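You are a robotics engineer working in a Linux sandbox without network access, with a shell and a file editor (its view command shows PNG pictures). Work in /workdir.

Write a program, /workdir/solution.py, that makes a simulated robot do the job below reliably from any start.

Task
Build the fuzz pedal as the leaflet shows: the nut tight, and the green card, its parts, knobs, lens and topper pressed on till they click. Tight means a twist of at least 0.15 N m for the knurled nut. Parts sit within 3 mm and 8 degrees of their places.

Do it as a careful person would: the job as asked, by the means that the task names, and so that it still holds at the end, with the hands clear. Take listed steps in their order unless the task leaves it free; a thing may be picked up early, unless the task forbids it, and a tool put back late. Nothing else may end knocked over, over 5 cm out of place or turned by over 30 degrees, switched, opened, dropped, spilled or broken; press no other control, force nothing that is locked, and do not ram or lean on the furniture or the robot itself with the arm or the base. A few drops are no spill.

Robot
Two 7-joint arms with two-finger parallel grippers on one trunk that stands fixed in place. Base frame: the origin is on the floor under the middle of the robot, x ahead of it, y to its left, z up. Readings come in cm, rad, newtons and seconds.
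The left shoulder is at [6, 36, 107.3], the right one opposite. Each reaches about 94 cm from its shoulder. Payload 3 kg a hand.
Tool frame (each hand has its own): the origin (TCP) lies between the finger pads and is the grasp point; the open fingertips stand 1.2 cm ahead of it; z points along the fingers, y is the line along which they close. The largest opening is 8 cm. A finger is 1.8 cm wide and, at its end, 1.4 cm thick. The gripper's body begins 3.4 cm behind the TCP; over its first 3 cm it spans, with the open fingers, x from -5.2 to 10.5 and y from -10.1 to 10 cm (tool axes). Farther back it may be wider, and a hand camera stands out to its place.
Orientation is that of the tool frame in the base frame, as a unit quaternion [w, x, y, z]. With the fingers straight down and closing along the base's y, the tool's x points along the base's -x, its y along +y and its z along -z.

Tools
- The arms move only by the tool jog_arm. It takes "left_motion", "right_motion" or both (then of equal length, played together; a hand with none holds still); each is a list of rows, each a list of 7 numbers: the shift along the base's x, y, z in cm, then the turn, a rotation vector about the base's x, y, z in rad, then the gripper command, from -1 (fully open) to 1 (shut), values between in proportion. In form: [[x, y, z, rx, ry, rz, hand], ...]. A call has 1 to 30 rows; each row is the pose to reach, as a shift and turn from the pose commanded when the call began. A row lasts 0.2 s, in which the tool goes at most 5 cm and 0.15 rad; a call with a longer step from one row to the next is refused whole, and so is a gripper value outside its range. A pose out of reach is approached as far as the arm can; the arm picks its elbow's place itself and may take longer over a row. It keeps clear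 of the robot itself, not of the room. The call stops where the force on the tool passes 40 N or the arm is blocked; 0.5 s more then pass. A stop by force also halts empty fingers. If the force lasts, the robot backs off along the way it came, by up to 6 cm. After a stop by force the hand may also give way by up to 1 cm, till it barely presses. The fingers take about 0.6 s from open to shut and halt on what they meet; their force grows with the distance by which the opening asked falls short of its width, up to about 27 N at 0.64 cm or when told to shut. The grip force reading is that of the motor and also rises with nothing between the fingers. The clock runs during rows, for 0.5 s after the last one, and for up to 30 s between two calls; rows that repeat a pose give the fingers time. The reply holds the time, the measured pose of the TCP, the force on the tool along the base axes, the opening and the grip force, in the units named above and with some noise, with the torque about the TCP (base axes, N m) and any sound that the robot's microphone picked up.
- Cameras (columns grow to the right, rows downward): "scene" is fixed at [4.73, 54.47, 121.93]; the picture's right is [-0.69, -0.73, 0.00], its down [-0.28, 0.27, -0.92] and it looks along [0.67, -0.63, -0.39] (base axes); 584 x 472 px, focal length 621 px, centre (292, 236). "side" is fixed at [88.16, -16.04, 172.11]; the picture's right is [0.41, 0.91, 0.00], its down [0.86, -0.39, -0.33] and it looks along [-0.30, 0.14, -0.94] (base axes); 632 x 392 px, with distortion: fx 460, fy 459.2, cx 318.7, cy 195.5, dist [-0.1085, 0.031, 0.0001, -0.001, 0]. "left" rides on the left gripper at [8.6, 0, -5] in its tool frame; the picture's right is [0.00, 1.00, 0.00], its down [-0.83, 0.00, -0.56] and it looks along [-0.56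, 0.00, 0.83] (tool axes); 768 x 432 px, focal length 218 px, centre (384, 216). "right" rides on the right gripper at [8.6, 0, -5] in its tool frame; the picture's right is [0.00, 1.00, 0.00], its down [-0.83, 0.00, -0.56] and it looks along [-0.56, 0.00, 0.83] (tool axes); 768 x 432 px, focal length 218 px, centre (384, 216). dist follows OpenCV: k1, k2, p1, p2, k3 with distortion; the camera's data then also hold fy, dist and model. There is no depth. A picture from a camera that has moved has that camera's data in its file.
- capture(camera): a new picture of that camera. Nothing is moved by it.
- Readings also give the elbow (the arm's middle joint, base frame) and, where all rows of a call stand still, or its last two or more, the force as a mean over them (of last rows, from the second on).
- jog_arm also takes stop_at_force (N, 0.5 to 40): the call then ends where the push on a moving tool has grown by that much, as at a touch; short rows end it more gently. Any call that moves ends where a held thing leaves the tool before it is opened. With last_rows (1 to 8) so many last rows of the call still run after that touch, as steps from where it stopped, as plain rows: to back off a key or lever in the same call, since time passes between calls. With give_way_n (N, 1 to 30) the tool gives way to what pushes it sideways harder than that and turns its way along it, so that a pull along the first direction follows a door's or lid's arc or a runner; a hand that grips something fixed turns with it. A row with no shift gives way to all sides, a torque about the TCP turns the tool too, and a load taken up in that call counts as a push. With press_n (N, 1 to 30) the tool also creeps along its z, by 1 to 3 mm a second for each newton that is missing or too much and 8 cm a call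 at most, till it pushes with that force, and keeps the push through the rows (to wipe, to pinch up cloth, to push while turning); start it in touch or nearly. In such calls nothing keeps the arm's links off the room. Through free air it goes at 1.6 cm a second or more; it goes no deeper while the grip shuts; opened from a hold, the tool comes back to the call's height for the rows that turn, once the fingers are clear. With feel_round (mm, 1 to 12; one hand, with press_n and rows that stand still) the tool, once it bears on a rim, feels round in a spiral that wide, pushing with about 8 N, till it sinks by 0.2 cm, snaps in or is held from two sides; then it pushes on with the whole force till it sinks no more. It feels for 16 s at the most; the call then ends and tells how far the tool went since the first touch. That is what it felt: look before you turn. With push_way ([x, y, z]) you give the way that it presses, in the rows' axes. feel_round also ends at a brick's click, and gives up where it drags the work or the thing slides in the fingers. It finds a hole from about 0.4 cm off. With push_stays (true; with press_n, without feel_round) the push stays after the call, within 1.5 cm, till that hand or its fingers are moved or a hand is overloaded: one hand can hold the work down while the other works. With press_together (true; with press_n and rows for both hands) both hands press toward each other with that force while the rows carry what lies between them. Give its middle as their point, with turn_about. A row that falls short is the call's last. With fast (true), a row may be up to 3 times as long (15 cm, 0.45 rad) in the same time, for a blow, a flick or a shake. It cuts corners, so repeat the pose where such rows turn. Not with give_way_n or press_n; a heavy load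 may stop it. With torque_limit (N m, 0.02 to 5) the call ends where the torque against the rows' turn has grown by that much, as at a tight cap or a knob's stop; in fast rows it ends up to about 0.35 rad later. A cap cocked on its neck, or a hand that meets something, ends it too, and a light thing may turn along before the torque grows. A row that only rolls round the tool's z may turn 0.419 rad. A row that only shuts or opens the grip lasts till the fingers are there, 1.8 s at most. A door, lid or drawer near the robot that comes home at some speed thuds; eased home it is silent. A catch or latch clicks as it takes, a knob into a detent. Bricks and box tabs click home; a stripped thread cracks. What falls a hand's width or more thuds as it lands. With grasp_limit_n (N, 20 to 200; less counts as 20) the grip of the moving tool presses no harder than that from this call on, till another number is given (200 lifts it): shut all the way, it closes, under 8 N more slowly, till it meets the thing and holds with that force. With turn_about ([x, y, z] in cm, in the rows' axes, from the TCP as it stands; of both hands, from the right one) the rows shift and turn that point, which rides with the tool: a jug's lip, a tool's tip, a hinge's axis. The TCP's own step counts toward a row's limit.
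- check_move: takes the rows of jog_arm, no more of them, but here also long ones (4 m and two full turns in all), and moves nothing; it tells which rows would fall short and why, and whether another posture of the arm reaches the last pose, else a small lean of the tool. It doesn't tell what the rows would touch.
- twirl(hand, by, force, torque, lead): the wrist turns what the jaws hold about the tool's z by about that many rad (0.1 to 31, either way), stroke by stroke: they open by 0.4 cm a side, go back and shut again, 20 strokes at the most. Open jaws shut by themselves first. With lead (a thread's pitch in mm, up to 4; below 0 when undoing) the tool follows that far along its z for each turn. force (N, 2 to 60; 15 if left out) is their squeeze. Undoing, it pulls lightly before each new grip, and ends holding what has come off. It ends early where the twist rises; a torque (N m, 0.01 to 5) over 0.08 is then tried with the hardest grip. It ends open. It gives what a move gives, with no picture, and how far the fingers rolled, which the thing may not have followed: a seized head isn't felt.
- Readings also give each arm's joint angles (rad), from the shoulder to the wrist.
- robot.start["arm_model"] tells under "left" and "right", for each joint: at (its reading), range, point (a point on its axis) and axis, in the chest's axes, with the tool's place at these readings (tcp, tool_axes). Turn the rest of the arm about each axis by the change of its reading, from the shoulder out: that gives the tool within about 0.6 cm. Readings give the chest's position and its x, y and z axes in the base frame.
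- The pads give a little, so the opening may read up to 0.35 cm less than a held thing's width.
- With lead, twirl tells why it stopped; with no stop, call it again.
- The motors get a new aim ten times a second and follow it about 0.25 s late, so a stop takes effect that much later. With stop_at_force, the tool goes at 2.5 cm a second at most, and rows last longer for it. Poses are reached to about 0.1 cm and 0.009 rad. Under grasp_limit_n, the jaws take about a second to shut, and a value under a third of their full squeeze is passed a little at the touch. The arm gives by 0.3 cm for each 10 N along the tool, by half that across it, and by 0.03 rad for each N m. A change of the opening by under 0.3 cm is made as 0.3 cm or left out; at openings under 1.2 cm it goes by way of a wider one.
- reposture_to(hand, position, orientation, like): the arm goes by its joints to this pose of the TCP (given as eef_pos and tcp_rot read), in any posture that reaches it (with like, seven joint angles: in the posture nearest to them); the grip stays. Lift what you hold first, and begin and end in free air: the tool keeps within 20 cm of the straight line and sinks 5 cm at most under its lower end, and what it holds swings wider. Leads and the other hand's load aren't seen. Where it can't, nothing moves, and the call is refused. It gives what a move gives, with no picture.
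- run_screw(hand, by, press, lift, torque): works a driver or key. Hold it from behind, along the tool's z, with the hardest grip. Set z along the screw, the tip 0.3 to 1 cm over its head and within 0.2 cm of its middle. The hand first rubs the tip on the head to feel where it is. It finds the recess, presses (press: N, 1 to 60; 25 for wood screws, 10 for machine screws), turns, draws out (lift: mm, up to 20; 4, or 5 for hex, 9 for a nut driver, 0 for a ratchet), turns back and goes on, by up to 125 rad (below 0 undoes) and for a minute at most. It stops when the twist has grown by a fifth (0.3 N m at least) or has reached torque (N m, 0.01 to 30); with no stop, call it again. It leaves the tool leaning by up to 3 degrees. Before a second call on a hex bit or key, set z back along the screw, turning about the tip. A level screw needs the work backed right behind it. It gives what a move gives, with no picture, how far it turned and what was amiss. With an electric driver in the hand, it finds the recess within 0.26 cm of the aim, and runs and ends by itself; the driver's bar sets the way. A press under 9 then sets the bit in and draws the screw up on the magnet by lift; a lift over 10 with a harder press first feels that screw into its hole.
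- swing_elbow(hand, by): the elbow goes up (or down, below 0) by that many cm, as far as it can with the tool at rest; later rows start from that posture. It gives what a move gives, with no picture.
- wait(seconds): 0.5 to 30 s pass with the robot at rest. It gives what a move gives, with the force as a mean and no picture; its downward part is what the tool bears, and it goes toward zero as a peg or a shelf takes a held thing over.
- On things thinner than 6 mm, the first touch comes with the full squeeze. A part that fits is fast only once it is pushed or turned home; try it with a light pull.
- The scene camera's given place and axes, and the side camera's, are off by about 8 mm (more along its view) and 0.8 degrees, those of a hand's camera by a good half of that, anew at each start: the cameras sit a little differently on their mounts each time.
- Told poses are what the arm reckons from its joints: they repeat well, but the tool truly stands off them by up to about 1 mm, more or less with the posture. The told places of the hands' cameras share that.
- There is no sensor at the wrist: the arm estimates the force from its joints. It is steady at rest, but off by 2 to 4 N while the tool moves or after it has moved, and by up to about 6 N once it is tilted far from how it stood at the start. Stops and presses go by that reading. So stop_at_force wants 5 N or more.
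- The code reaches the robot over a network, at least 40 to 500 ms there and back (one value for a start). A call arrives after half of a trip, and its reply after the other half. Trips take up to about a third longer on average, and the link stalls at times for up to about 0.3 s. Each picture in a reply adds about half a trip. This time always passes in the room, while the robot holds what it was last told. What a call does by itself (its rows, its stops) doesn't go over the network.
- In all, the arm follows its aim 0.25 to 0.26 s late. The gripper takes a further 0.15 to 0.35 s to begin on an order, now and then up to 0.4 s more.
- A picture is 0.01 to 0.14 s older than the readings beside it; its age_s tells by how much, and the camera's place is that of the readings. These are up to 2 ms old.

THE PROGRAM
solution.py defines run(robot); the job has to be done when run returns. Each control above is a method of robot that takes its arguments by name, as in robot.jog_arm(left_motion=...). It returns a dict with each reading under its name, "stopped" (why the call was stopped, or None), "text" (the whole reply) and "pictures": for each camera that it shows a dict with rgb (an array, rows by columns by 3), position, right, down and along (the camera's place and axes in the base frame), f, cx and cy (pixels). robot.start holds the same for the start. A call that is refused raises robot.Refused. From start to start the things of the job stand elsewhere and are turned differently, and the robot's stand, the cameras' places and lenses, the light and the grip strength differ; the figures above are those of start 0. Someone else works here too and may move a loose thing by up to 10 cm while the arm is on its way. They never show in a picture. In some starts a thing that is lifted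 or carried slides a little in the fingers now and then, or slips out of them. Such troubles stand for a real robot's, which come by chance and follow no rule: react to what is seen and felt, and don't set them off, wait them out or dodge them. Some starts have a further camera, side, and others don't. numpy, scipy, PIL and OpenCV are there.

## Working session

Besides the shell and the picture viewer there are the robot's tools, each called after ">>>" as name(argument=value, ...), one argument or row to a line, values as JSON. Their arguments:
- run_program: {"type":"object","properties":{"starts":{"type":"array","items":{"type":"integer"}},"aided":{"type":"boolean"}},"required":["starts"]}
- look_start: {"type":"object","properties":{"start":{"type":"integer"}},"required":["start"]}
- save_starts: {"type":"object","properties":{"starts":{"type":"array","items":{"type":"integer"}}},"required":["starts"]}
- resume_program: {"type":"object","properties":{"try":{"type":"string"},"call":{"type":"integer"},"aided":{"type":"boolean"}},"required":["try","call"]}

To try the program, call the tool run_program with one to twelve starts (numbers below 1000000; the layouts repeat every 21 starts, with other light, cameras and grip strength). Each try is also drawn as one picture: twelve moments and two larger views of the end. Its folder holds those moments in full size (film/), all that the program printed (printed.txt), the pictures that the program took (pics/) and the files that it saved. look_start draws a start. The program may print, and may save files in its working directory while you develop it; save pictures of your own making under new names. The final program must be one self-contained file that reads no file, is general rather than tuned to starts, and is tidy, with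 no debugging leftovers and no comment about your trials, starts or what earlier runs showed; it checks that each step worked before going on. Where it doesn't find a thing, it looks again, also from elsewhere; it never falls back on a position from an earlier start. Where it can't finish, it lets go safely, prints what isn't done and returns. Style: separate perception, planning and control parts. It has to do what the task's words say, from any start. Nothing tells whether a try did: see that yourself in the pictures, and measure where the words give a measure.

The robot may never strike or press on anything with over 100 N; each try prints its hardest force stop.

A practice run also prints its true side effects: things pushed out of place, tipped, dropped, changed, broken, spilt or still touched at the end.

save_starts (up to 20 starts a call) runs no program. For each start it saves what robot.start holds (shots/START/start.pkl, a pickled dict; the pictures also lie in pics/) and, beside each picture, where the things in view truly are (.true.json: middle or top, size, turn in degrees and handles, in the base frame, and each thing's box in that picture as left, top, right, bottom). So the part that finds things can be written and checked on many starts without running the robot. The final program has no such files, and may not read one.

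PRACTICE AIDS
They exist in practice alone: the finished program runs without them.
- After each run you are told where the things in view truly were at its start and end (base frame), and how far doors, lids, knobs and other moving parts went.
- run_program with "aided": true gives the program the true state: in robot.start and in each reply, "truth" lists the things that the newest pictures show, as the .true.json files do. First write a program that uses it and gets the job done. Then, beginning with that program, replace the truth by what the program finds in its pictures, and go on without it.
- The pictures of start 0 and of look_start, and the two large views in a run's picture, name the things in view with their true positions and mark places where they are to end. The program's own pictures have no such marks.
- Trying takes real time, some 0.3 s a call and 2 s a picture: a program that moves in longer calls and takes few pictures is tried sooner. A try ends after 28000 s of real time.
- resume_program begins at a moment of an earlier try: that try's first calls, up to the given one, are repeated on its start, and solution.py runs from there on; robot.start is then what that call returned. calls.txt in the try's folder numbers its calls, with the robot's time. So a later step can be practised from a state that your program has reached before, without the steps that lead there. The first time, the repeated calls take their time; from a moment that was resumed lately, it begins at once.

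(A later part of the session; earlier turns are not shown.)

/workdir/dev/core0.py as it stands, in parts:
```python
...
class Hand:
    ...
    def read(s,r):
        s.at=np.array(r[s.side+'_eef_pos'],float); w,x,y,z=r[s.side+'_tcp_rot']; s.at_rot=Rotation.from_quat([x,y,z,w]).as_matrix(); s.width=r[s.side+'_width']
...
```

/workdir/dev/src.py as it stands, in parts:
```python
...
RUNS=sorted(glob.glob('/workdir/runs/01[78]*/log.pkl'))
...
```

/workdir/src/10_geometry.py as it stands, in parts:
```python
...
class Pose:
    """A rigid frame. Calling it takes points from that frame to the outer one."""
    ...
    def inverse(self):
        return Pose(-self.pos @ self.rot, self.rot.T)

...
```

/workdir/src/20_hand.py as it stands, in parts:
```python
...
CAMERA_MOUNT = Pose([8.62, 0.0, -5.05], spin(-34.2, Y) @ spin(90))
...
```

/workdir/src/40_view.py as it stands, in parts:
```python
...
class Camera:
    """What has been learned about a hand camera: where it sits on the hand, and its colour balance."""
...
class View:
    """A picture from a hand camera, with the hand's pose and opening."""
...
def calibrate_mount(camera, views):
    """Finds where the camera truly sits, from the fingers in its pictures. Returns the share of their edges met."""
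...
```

View /workdir/tmp/a.png

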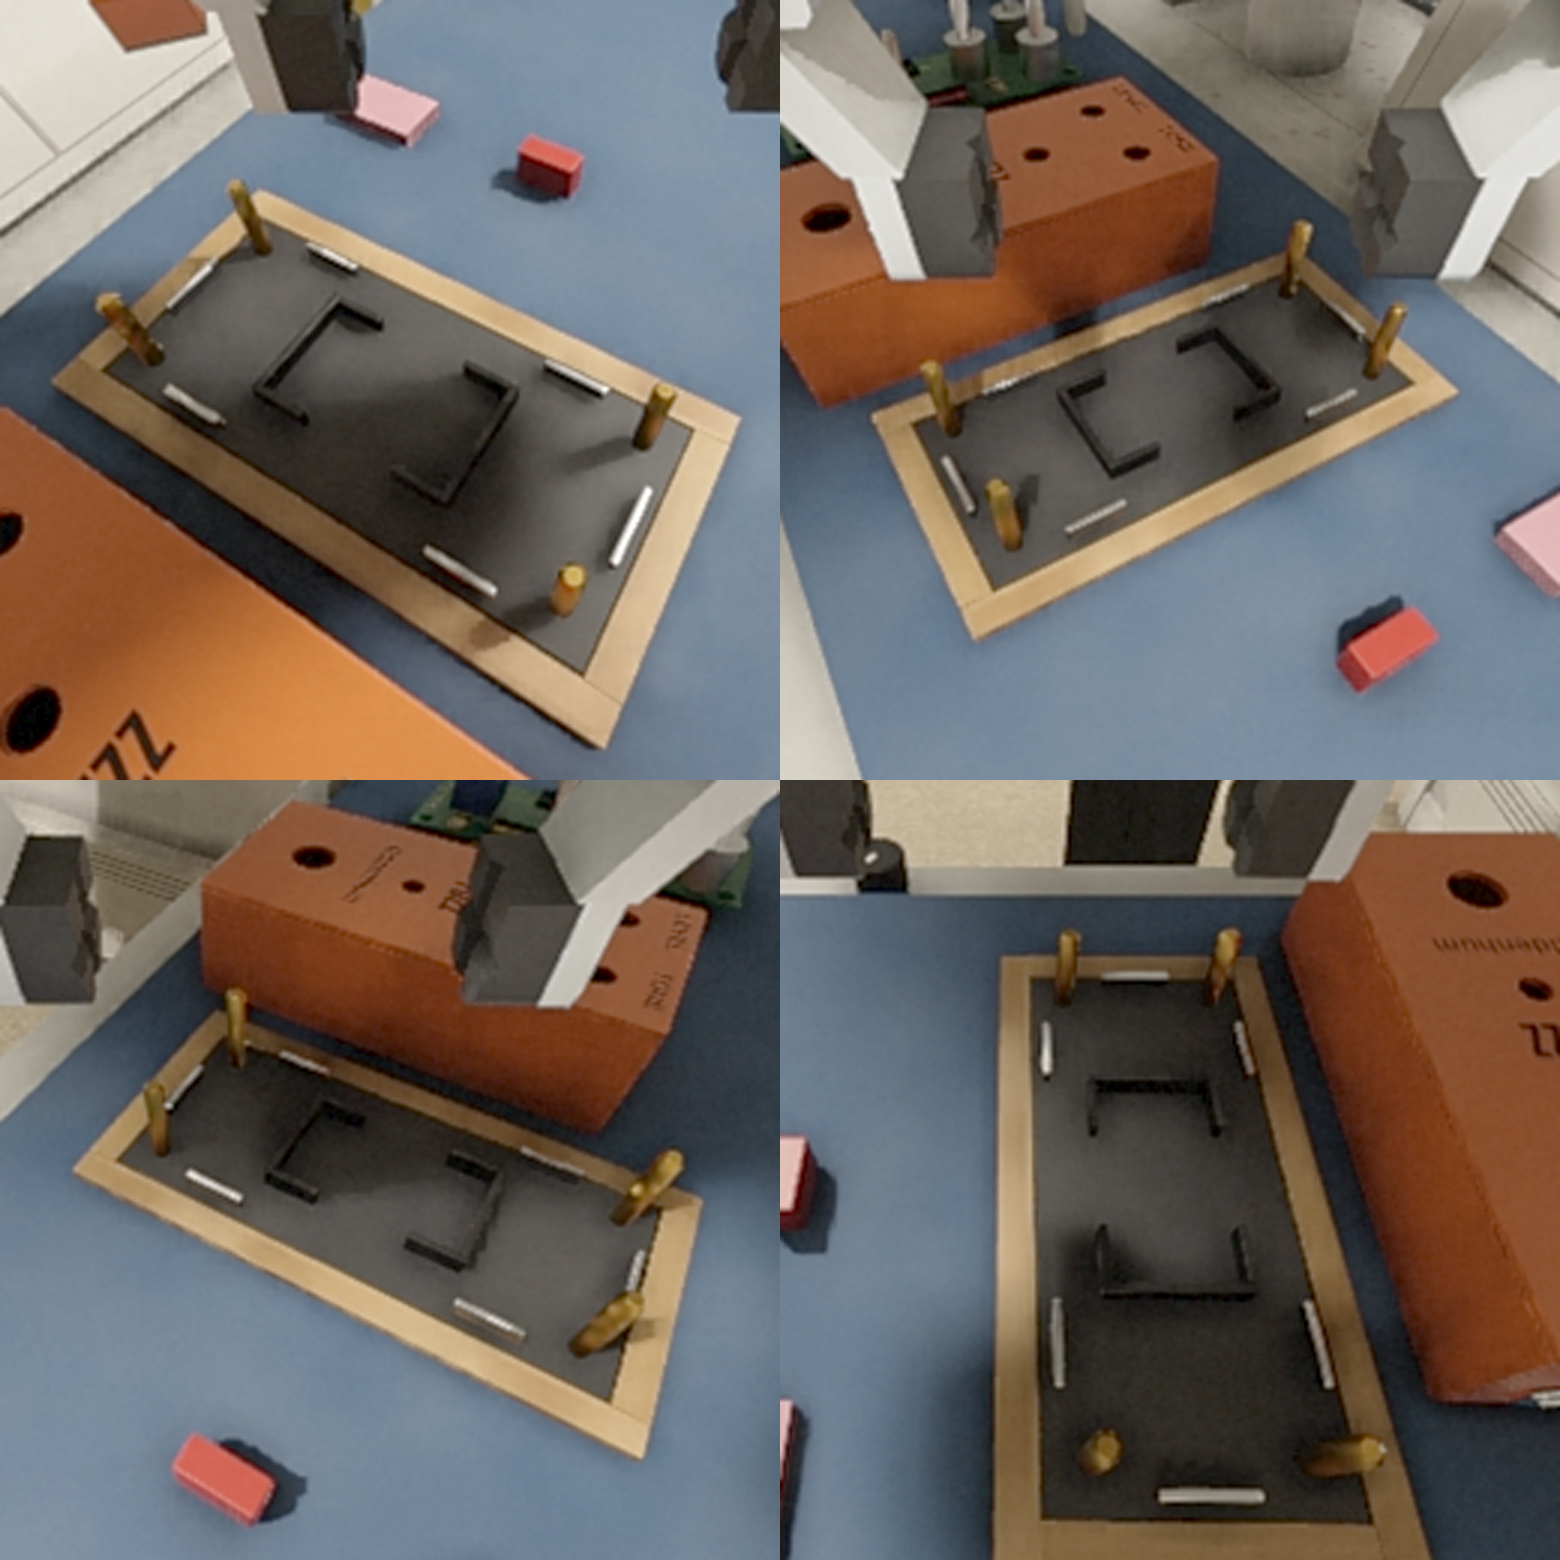

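```bash
cd /workdir && ls src dev
```

```text
dev:
__pycache__
ba.py
collect.py
core0.py
fing.py
fing2.py
lib0.py
mont.py
probe.py
src.py

src:
00_head.py
10_geometry.py
20_hand.py
40_view.py
```

```bash
cd /workdir && cat src/00_head.py src/10_geometry.py src/20_hand.py
```

```text
"""Builds the fuzz pedal as its leaflet shows.

The file has five parts: geometry, the models of the hand and the kit, perception, planning and control.
The job itself, step by step, stands at the end.
"""
from functools import cached_property, lru_cache
from itertools import product

import cv2
import numpy as np
from scipy.spatial.transform import Rotation

# ---------------------------------------------------------------------------
# Geometry (cm and radians; the hand's yaw and pitch are in degrees)
# ---------------------------------------------------------------------------

X, Y, Z = np.eye(3)


def turn(vector):
    return Rotation.from_rotvec(vector).as_matrix()


def spin(degrees, axis=Z):
    return turn(np.radians(degrees) * np.asarray(axis, float))


def unit(v):
    return v / np.linalg.norm(v, axis=-1, keepdims=True)


def heading(v):
    return np.degrees(np.arctan2(v[1], v[0]))


def wrap(degrees, period=360):
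    return (degrees + period / 2) % period - period / 2


def angle_between(a, b):
    return np.degrees(np.arccos(np.clip(np.dot(unit(a), unit(b)), -1, 1)))


def tool_axes(yaw, pitch=0.0):
    """Fingers down and closing level; a positive pitch swings the fingertips toward the camera's back."""
    return spin(yaw) @ spin(pitch, Y) @ np.diag([-1.0, 1.0, -1.0])


class Pose:
    """A rigid frame. Calling it takes points from that frame to the outer one."""

    def __init__(self, pos=(0, 0, 0), rot=np.eye(3)):
        self.pos, self.rot = np.array(pos, float), rot

    def __call__(self, points):
        return np.asarray(points, float) @ self.rot.T + self.pos

    def __matmul__(self, other):
        return Pose(self(other.pos), self.rot @ other.rot)

    def local(self, points):
        return (np.asarray(points, float) - self.pos) @ self.rot

    def inverse(self):
        return Pose(-self.pos @ self.rot, self.rot.T)

    def shifted(self, by):
        return Pose(self.pos + by, self.rot)

    @property
    def yaw(self):
        return heading(self.rot[:, 0])

    @property
    def tilt(self):
        return angle_between(self.rot[:, 2], Z)


def rectangle(length, width, x=0.0, y=0.0):
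    return np.array([[1, 1], [-1, 1], [-1, -1], [1, -1]]) * [length / 2, width / 2] + [x, y]


def circle(diameter, x=0.0, y=0.0, sides=20):
    a = np.arange(sides) * 2 * np.pi / sides
    return np.column_stack([np.cos(a), np.sin(a)]) * diameter / 2 + [x, y]


def lifted(outline, z):
    return np.column_stack([outline, np.full(len(outline), z)])


class Shape:
    """A thing's model: convex prisms, which block the view and the hand, and samples along its edges."""

    def __init__(self, spacing=0.25):
        self.spacing = spacing
        self.corners, self.planes = [], []
        self.samples = np.zeros((0, 13))  # point, tangent, both faces' normals, seen only as an outline

    def line(self, a, b, face=Z, other=None, smooth=False):
        a, b = np.array(a, float), np.array(b, float)
        n = max(1, int(round(np.linalg.norm(b - a) / self.spacing)))
        points = a + np.outer((np.arange(n) + 0.5) / n, b - a)
        rest = np.concatenate([unit(b - a), face, face if other is None else other, [smooth]])
        self.samples = np.vstack([self.samples, np.column_stack([points, np.tile(rest, (n, 1))])])
        return self

    def mark(self, outline, z, face=Z):
        """A flat figure, such as a hole's rim or a printed patch."""
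        points = lifted(outline, z)
        for a, b in zip(points, np.roll(points, -1, 0)):
            self.line(a, b, face)
        return self

    def prism(self, outline, z0, z1, edges="top sides foot"):
        low, high = lifted(outline, z0), lifted(outline, z1)
        walls = unit(np.cross(np.roll(low, -1, 0) - low, Z))
        normals = np.vstack([walls, Z, -Z])
        self.corners.append(np.vstack([low, high]))
        self.planes.append(np.column_stack([normals, np.append((walls * low).sum(1), [z1, -z0])]))
        for i in range(len(low)):
            j = (i + 1) % len(low)
            if "top" in edges:
                self.line(high[i], high[j], Z, walls[i])
            if "foot" in edges:
                self.line(low[i], low[j], -Z, walls[i])
            if "sides" in edges:
                self.line(low[i], high[i], walls[i - 1], walls[i], smooth=len(low) > 4)
        return self

    def facing(self, eye):
        """The samples turned toward an eye, and which of them lie on the outline."""
        s = self.samples
        toward = eye - s[:, :3]
        first, second = (s[:, 6:9] * toward).sum(1) > 0, (s[:, 9:12] * toward).sum(1) > 0
        outline = first != second
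        keep = np.where(s[:, 12] > 0, outline, first | second)
        return s[keep], outline[keep]

    def hides(self, eye, points, margin=-0.02):
        """Which points lie behind one of the prisms, seen from an eye."""
        hidden = np.zeros(len(points), bool)
        for planes in self.planes:
            room = planes[:, 3] + margin - planes[:, :3] @ eye
            rate = (points - eye) @ planes[:, :3].T
            t = room / np.where(np.abs(rate) < 1e-9, 1e-9, rate)
            enter = np.where(rate < 0, t, 0).max(1)
            leave = np.where(rate >= 0, t, 0.995).min(1)
            hidden |= enter < np.minimum(leave, 0.995)
        return hidden
# ---------------------------------------------------------------------------
# Model of the hand (tool frame)
# ---------------------------------------------------------------------------

SHOULDERS = {"left": np.array([6.0, 36.0, 107.3]), "right": np.array([6.0, -36.0, 107.3])}
CAMERA_MOUNT = Pose([8.62, 0.0, -5.05], spin(-34.2, Y) @ spin(90))
FINGERTIP = 1.22

# Cuts through a finger and through the rest of the hand: z, x from and to, y from and to.
FINGER_CUTS = [(FINGERTIP, -0.88, 0.88, 0.0, 1.35), (-0.55, -0.9, 0.9, 0.0, 1.5),
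               (-2.1, -1.03, 1.03, 0.0, 2.6), (-3.5, -1.05, 1.05, 0.0, 2.6)]
BODY_CUTS = [[(-3.45, -1.6, 1.6, -9.7, 9.7), (-3.9, -2.3, 2.3, -10.1, 10.1), (-10.0, -3.2, 3.2, -10.4, 10.4)],
             [(-4.6, -5.3, 0.0, -1.8, 1.8), (-10.0, -5.3, 0.0, -1.8, 1.8)],
             [(-4.8, 7.0, 9.5, -1.4, 1.4), (-7.0, 4.0, 11.3, -1.4, 1.4), (-10.0, 2.0, 9.5, -1.4, 1.4)],
             [(-10.0, -5.5, 5.5, -5.5, 5.5), (-28.0, -6.5, 6.5, -6.5, 6.5)]]

# Straight edges of a shut finger, and of the gripper's body, that the hand's own camera sees.
FINGER_EDGES = np.array([[[0.843, -0.587, 1.0], [0.809, -0.134, 1.018]], [[0.972, -1.411, 0.81], [0.978, -1.419, -0.401]],
                         [[0.948, -0.923, 0.702], [0.979, -0.915, -0.465]], [[0.975, -1.626, -0.74], [1.073, -2.337, -1.955]],
                         [[1.092, -2.532, -2.319], [1.097, -2.525, -3.17]], [[0.874, -0.782, -0.642], [-0.339, -0.785, -0.634]],
                         [[-0.841, -0.815, -0.674], [-0.837, -1.218, -1.441]]]) + [-0.07, 0, 0.1]
BODY_EDGE = np.array([[1.995, -6.0, -3.589], [1.995, 6.0, -3.589]]) + [-0.07, 0, 0.1]


def cut_corners(cut):
    z, x0, x1, y0, y1 = cut
    return np.array([[x0, y0, z], [x1, y0, z], [x1, y1, z], [x0, y1, z]])


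def both_fingers(points, opening):
    moved = points + Y * opening / 2
    return moved, moved * [1, -1, 1]


def skin(cuts, spacing):
    """Points spread over the sides and the tip of a body given by its cuts."""
    def spread(a, b):
        return np.linspace(a, b, 2 + int(np.abs(b - a).max() / spacing))

    rings = [cut_corners(c) for c in cuts]
    points = [spread(a, b) for a, b in zip(spread(rings[0][0], rings[0][1]), spread(rings[0][3], rings[0][2]))]
    for first, second in zip(rings, rings[1:]):
        for ring in np.linspace(first, second, 2 + int(abs(second[0, 2] - first[0, 2]) / (2 * spacing)))[1:]:
            points += [spread(ring[i - 1], ring[i])[1:] for i in range(4)]
    return np.vstack(points)


FINGER_SKIN = skin(FINGER_CUTS, 0.22)
BODY_SKIN = np.vstack([skin(cuts, 0.7 if cuts[0][0] > -10 else 2.0) for cuts in BODY_CUTS])


@lru_cache(maxsize=32)
def hand_edges(opening):
    shape = Shape(0.12)
    for edge in FINGER_EDGES * [1, -1, 1]:
        for a, b in both_fingers(edge, opening):
            shape.line(a, b, X)
    shape.spacing = 0.5
    return shape.line(*BODY_EDGE, X)
```

```bash
cd /workdir && cat src/40_view.py dev/src.py; cat tmp/t.py
```

```text
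# ---------------------------------------------------------------------------
# Perception: pictures, and models fitted to them
# ---------------------------------------------------------------------------

def blur(image, sigma):
    return cv2.GaussianBlur(image, (0, 0), sigma)


def pick_pixels(image, uv):
    """The image at pixel positions of shape (rows, columns, 2); zero outside."""
    uv = uv.astype(np.float32)
    return cv2.remap(image, uv[..., 0], uv[..., 1], cv2.INTER_LINEAR)


class Camera:
    """What has been learned about a hand camera: where it sits on the hand, and its colour balance."""

    def __init__(self):
        self.mount = CAMERA_MOUNT
        self.gain = np.full(3, 1 / 190, np.float32)


class View:
    """A picture from a hand camera, with the hand's pose and opening."""

    def __init__(self, picture, camera, opening):
        u, _, vt = np.linalg.svd(np.column_stack([picture["right"], picture["down"], picture["along"]]))
        self.hand = Pose(picture["position"], u @ vt) @ CAMERA_MOUNT.inverse()
        self.raw, self.camera, self.opening = picture["rgb"], camera, opening
        self.focal, self.centre = picture["f"], np.array([picture["cx"], picture["cy"]]) - 0.5
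        self.eye = self.hand @ camera.mount

    def renewed(self, hand=None):
        """The same picture under the camera's present calibration, optionally with the hand put elsewhere."""
        view = object.__new__(View)
        for name in ("raw", "camera", "opening", "focal", "centre"):
            setattr(view, name, getattr(self, name))
        view.hand = hand or self.hand
        view.eye = view.hand @ self.camera.mount
        return view

    def project(self, points):
        q = self.eye.local(points)
        return q[..., :2] / np.maximum(q[..., 2:], 0.05) * self.focal + self.centre

    def on_level(self, uv, z):
        """Where the rays through these pixels meet a level plane."""
        uv = np.asarray(uv, float)
        rays = np.concatenate([(uv - self.centre) / self.focal, np.ones(uv.shape[:-1] + (1,))], -1) @ self.eye.rot.T
        return self.eye.pos + rays * (z - self.eye.pos[2]) / np.minimum(rays[..., 2:], -1e-3)

    def scale(self, point):
        """Pixels per cm at a point."""
        return self.focal / max(self.eye.local(point)[2], 1.0)

    @cached_property
    def image(self):
        return blur(self.raw.astype(np.float32) * self.camera.gain, 0.7)

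    @cached_property
    def clear(self):
        """One where the hand itself does not fill the picture."""
        mask = np.zeros(self.raw.shape[:2], np.uint8)
        mask[3:-3, 3:-3] = 1
        rings = [cut_corners(cut) for cut in FINGER_CUTS]
        for first, second in zip(rings, rings[1:]):
            for corners in both_fingers(np.vstack([first, second]), self.opening):
                cv2.fillConvexPoly(mask, cv2.convexHull(self.project(self.hand(corners)).round().astype(np.int32)), 0)
        mask[int(self.project(self.hand(BODY_EDGE))[:, 1].min()) - 2:] = 0
        return cv2.erode(mask, np.ones((3, 3), np.uint8)).astype(np.float32)

    def sees(self, points):
        return pick_pixels(self.clear, self.project(points).reshape(1, -1, 2))[0] > 0.99

    @cached_property
    def edges(self):
        """Per pixel, the edge's direction as a double angle; its length is near one on the crest of a clear edge."""
        level = np.sqrt(self.image + 0.02)
        gx, gy = cv2.Sobel(level, -1, 1, 0, scale=0.125), cv2.Sobel(level, -1, 0, 1, scale=0.125)
        xx, yy, xy = (gx * gx).sum(2), (gy * gy).sum(2), (gx * gy).sum(2)
        norm = 1.6 * blur(xx + yy, 1.8) + 0.018 ** 2
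        return np.dstack([(xx - yy) / norm, 2 * xy / norm])

    def edge_normals(self, points, tangents):
        uv = self.project(points)
        along = unit(self.project(points + 0.01 * tangents) - uv + 1e-9)
        return uv, along[..., ::-1] * [1, -1]

    def nearest_edges(self, uv, normals, reach):
        """For each pixel position, the offset along its normal to the clearest edge near by, and a trust in it."""
        steps = np.arange(-reach - 1, reach + 1.01, 0.5)
        profile = pick_pixels(self.image, uv[:, None] + normals[:, None] * steps[:, None])
        slope = np.linalg.norm(profile[:, 2:] - profile[:, :-2], axis=2)
        left, middle, right = slope[:, :-2], slope[:, 1:-1], slope[:, 2:]
        noise = 0.025 + 0.045 * np.sqrt(profile.mean((1, 2)))[:, None]
        trust = (middle >= np.maximum(left, right)) * middle ** 2 / (middle ** 2 + noise ** 2)
        best = (trust * middle ** 0.3 * np.exp(-0.5 * (steps[2:-2] / (0.8 * reach)) ** 2)).argmax(1)
        at = np.arange(len(uv)), best
        bend = np.minimum(left[at] - 2 * middle[at] + right[at], -1e-6)
        return steps[2:-2][best] + np.clip(0.25 * (left[at] - right[at]) / bend, -0.5, 0.5), trust[at]


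def visible_samples(shape, pose, view, blockers=(), masked=True):
    """Points and tangents of the edges that a view should show, and which of them lie on the outline."""
    eye = pose.local(view.eye.pos)
    samples, outline = shape.facing(eye)
    keep = np.ones(len(samples), bool)
    if len(shape.planes) > 1:
        keep &= ~shape.hides(eye, samples[:, :3])
    points = pose(samples[:, :3])
    for other, where in blockers:
        keep &= ~other.hides(where.local(view.eye.pos), where.local(points), 0.05)
    if masked and len(points):
        keep &= view.sees(points)
    return points[keep], samples[keep, 3:6] @ pose.rot.T, outline[keep]


def fit(shape, pose, views, play, reaches=(4, 3, 2, 2), axes=np.eye(3), blockers=(), masked=True):
    """Draws a model onto the edges in some views. Returns its pose and the share of its edges that were met.

    play holds how far the pose may be off: three shifts (cm) along the axes and three turns (degrees) about them.
    shape may be a function of the view.
    """
    play = np.concatenate([play[:3], np.radians(play[3:])]) + 1e-6
    moved, met = np.zeros(6), 0.0
    for reach in reaches:
        rows, offsets, trusts = [], [], []
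        for view in views:
            model = shape(view) if callable(shape) else shape
            points, tangents, _ = visible_samples(model, pose, view, blockers, masked)
            if len(points) == 0:
                continue
            uv, normals = view.edge_normals(points, tangents)
            offset, trust = view.nearest_edges(uv, normals, reach)
            q = view.eye.local(points)
            pull = np.column_stack([normals, -(normals * q[:, :2]).sum(1) / q[:, 2]]) * view.focal / q[:, 2:]
            pull = pull @ view.eye.rot.T
            rows.append(np.hstack([pull @ axes, np.cross(points - pose.pos, pull) @ axes]))
            offsets.append(offset)
            trusts.append(trust)
        if not rows:
            return pose, 0.0
        rows, offsets, trusts = np.vstack(rows), np.concatenate(offsets), np.concatenate(trusts)
        step, width = np.zeros(6), 0.3 * reach
        for _ in range(5):
            weights = 0.3 * trusts / (1 + ((offsets - rows @ step) / width) ** 2) ** 1.5 / width ** 2
            step = np.linalg.solve(rows.T @ (rows * weights[:, None]) + np.diag(play ** -2),
                                   rows.T @ (weights * offsets) - moved / play ** 2)
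        moved += step
        pose = Pose(pose.pos + axes @ step[:3], turn(axes @ step[3:]) @ pose.rot)
        met = float(np.mean(trusts * np.exp(-0.5 * ((offsets - rows @ step) / 0.8) ** 2)))
    return pose, met


def edge_scores(shape, pose, shifts, view, blockers=(), masked=True, field=None):
    """How well the view's edges follow the model when it is moved by each of the shifts; and on how many samples."""
    points, tangents, _ = visible_samples(shape, pose, view, blockers, masked)
    if len(points) == 0:
        return np.zeros(len(shifts)), 0
    _, n = view.edge_normals(points, tangents)
    found = pick_pixels(view.edges if field is None else field, view.project(points + shifts[:, None]))
    return (found[..., 0] * (n[:, 0] ** 2 - n[:, 1] ** 2) + found[..., 1] * 2 * n[:, 0] * n[:, 1]).mean(1), len(points)


def grid(radius, step, axes=(X, Y)):
    ticks = np.arange(-round(radius / step), round(radius / step) + 1) * step
    shifts = np.array(list(product(ticks, repeat=len(axes)))) @ np.array(axes)
    return shifts[np.linalg.norm(shifts, axis=1) <= radius + step / 2]


def calibrate_mount(camera, views):
    """Finds where the camera truly sits, from the fingers in its pictures. Returns the share of their edges met."""
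    camera.mount = CAMERA_MOUNT
    views = [view.renewed(Pose()) for view in views]

    def fingers(view):
        return hand_edges(round(view.opening, 2))

    shifts = grid(1.1, 0.12, (X, Y, Z))
    score = sum(edge_scores(fingers(v), Pose(), shifts, v, masked=False, field=blur(v.edges, 2.0))[0]
                for v in views[::max(1, len(views) // 4)])
    starts = []
    for shift in shifts[np.argsort(-score)[:150]]:
        if len(starts) < 4 and all(np.linalg.norm(shift - other) > 0.25 for other in starts):
            starts.append(shift)
    pose, met = max((fit(fingers, Pose(shift), views, (1, 1, 1, 0.6, 0.6, 0.6), (6, 5, 4, 3, 2, 2), masked=False)
                     for shift in starts), key=lambda result: result[1])
    camera.mount = pose.inverse() @ CAMERA_MOUNT
    return met
import glob,pickle,sys,time
for _f in sorted(glob.glob('/workdir/src/*.py')): exec(compile(open(_f).read(),_f,'exec'))
np.set_printoptions(suppress=True,precision=3,linewidth=170)
RUNS=sorted(glob.glob('/workdir/runs/01[78]*/log.pkl'))
def draw(view,items,centre,half=60,k=4,gamma=0.8):
    u,v=view.project(np.array(centre,float)); u,v=int(u)-half,int(v)-half
    a=cv2.copyMakeBorder(view.raw,400,400,400,400,cv2.BORDER_CONSTANT); u=int(np.clip(u,-400,768+400-2*half)); v=int(np.clip(v,-400,432+400-2*half))
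    a=a[v+400:v+400+2*half,u+400:u+400+2*half,::-1]
    a=cv2.resize((255*(a/255.)**gamma).astype(np.uint8),None,fx=k,fy=k,interpolation=cv2.INTER_CUBIC)
    for shape,pose,*col in items:
        p,_,_=visible_samples(shape,pose,view)
        for q in (view.project(p)-[u,v]+.5)*k-.5: cv2.circle(a,tuple((q*16).astype(int).tolist()),18,col[0] if col else (255,0,255),-1,cv2.LINE_AA,4)
    return a[::-1,::-1].copy()
def sheet(ims,cols,out='/workdir/tmp/a.png'):
    ims=list(ims)
    while len(ims)%cols: ims.append(ims[0]*0)
    cv2.imwrite(out,np.vstack([np.hstack(ims[i:i+cols]) for i in range(0,len(ims),cols)]))
def label(a,t,y=14): cv2.putText(a,t,(3,y),0,0.45,(0,0,0),3); cv2.putText(a,t,(3,y),0,0.45,(0,255,255),1); return a
exec(open('/workdir/dev/src.py').read())
MT=pickle.load(open('tmp/mounts.pkl','rb'))
def load(f):
    log,T,m=pickle.load(open(f,'rb')); C={}
    for s in ('left','right'): C[s]=Camera(); C[s].mount=Pose(*MT[f,s])
    V=[View(p,C[p['side']],p['width']) for p in log]
    for v,p in zip(V,log): v.tag,v.side=p['tag'],p['side']
    return V,T,m
V,T,m=load('/workdir/runs/018_start43/log.pkl')
ims=[]
for v in [v for v in V if v.side=='right' and v.tag=='turn'][:4]:
    ims.append(draw(v,[],m+[0,0,1],130,3,0.6))
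sheet(ims,2)
```

```bash
cd /workdir && python - <<'E'
import re
s=open('src/20_hand.py').read()
a=s.index('FINGER_EDGES = '); b=s.index('def cut_corners')
s=s[:a]+'''FINGER_EDGES = np.array([[[0.687, -0.596, 1.077], [0.631, -0.147, 1.112]],
                         [[0.917, -1.415, 0.91], [0.932, -1.426, -0.301]],
                         [[0.902, -0.927, 0.802], [0.923, -0.928, -0.365]],
                         [[0.937, -1.573, -0.669], [1.029, -2.288, -1.882]],
                         [[1.061, -2.524, -2.219], [1.062, -2.53, -3.07]],
                         [[0.804, -0.789, -0.645], [-0.409, -0.79, -0.642]],
                         [[-0.879, -0.774, -0.596], [-0.904, -1.184, -1.36]]])
BODY_EDGE = np.array([[1.568, -6.0, -3.505], [1.568, 6.0, -3.505]])


'''+s[b:]
open('src/20_hand.py','w').write(s)
E
cat > dev/mounts.py <<'E'
exec(open('/workdir/dev/src.py').read())
MT={}
for f in RUNS:
    log,T,m=pickle.load(open(f,'rb'))
    for s in ('left','right'):
        C=Camera()
        V=[View(p,C,p['width']) for p in log if p['side']==s and p['tag'] in('over','survey')]
        met=calibrate_mount(C,V); MT[f,s]=(C.mount.pos,C.mount.rot)
        d=CAMERA_MOUNT.inverse()@C.mount
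        print(f[-17:-8],s[0],len(V),round(met,2),C.mount.pos-CAMERA_MOUNT.pos,np.degrees(Rotation.from_matrix(C.mount.rot@CAMERA_MOUNT.rot.T).as_rotvec()))
pickle.dump(MT,open('/workdir/tmp/mounts.pkl','wb'))
E
python dev/mounts.py
cat >> dev/src.py <<'E'
def load(f):
    MT=pickle.load(open('/workdir/tmp/mounts.pkl','rb'))
    log,T,m=pickle.load(open(f,'rb')); C={}
    for s in ('left','right'): C[s]=Camera(); C[s].mount=Pose(*MT[f,s])
    V=[View(p,C[p['side']],p['width']) for p in log]
    for v,p in zip(V,log): v.tag,v.side,v.at=p['tag'],p['side'],p['at']
    return V,T,m
E
```

```text
7_start10 l 7 0.91 [ 0.241  0.153 -0.591] [ 0.254 -0.106  0.097]
7_start10 r 7 0.87 [-0.06   0.367  0.051] [ 0.155 -0.227 -0.261]
17_start8 l 7 0.84 [ 0.189 -0.428 -0.062] [-0.184  0.217 -0.559]
17_start8 r 7 0.7 [0.236 0.232 0.238] [-0.37  -0.017 -0.012]
8_start42 l 7 0.72 [-0.423 -0.076  0.53 ] [-0.342  0.536  0.366]
8_start42 r 7 0.78 [0.002 0.562 0.181] [-0.842 -0.118  0.397]
8_start43 l 7 0.92 [ 1.041 -0.279 -0.673] [-0.179 -0.402 -0.048]
8_start43 r 7 0.84 [ 0.028  0.666 -0.199] [-0.342  0.282 -0.44 ]
8_start44 l 7 0.74 [ 0.023 -0.116  0.413] [-0.168 -0.152 -0.059]
8_start44 r 7 0.82 [0.07  0.038 0.035] [-0.34   0.292 -0.655]
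8_start47 l 7 0.75 [-0.04   0.146  0.043] [-0.164  1.031 -0.813]
8_start47 r 7 0.69 [-0.061 -0.487  0.467] [-0.128  0.277 -0.214]
8_start48 l 7 0.83 [ 0.026 -0.337 -0.022] [ 0.038 -0.198 -0.011]
8_start48 r 7 0.8 [ 0.241 -0.079 -0.311] [ 0.058  0.055 -0.198]
8_start51 l 7 0.8 [ 0.256  0.293 -0.142] [ 0.104 -0.29   0.221]
8_start51 r 7 0.84 [-0.127 -0.283 -0.255] [ 0.17  -0.382  0.203]
8_start54 l 7 0.7 [-0.378 -0.211  0.455] [ 0.197  0.384 -0.232]
8_start54 r 7 0.82 [ 0.737  0.388 -0.828] [-0.72  -0.208 -0.135]
8_start55 l 7 0.69 [-0.188 -0.466  1.173] [ 0.009 -0.247  0.29 ]
8_start55 r 7 0.85 [-0.46  -0.192  0.061] [-0.09   0.131  0.581]
8_start56 l 7 0.74 [ 0.739  0.114 -0.621] [ 0.421  0.22  -0.22 ]
8_start56 r 7 0.85 [ 0.208  0.089 -0.616] [ 0.041 -0.397 -0.142]
8_start57 l 7 0.88 [ 0.167  0.029 -0.165] [-0.13  -0.128 -0.153]
8_start57 r 7 0.73 [-0.55   0.072  0.628] [ 0.022 -0.056  0.033]
8_start58 l 7 0.75 [-0.233  0.224  0.059] [0.041 1.232 0.192]
8_start58 r 7 0.82 [-0.174 -0.064  0.28 ] [ 0.006 -0.666 -0.111]
8_start59 l 7 0.86 [ 0.386  0.408 -0.523] [-0.414 -0.07  -0.401]
8_start59 r 7 0.65 [-1.005 -0.423  0.665] [0.295 0.464 0.235]
```

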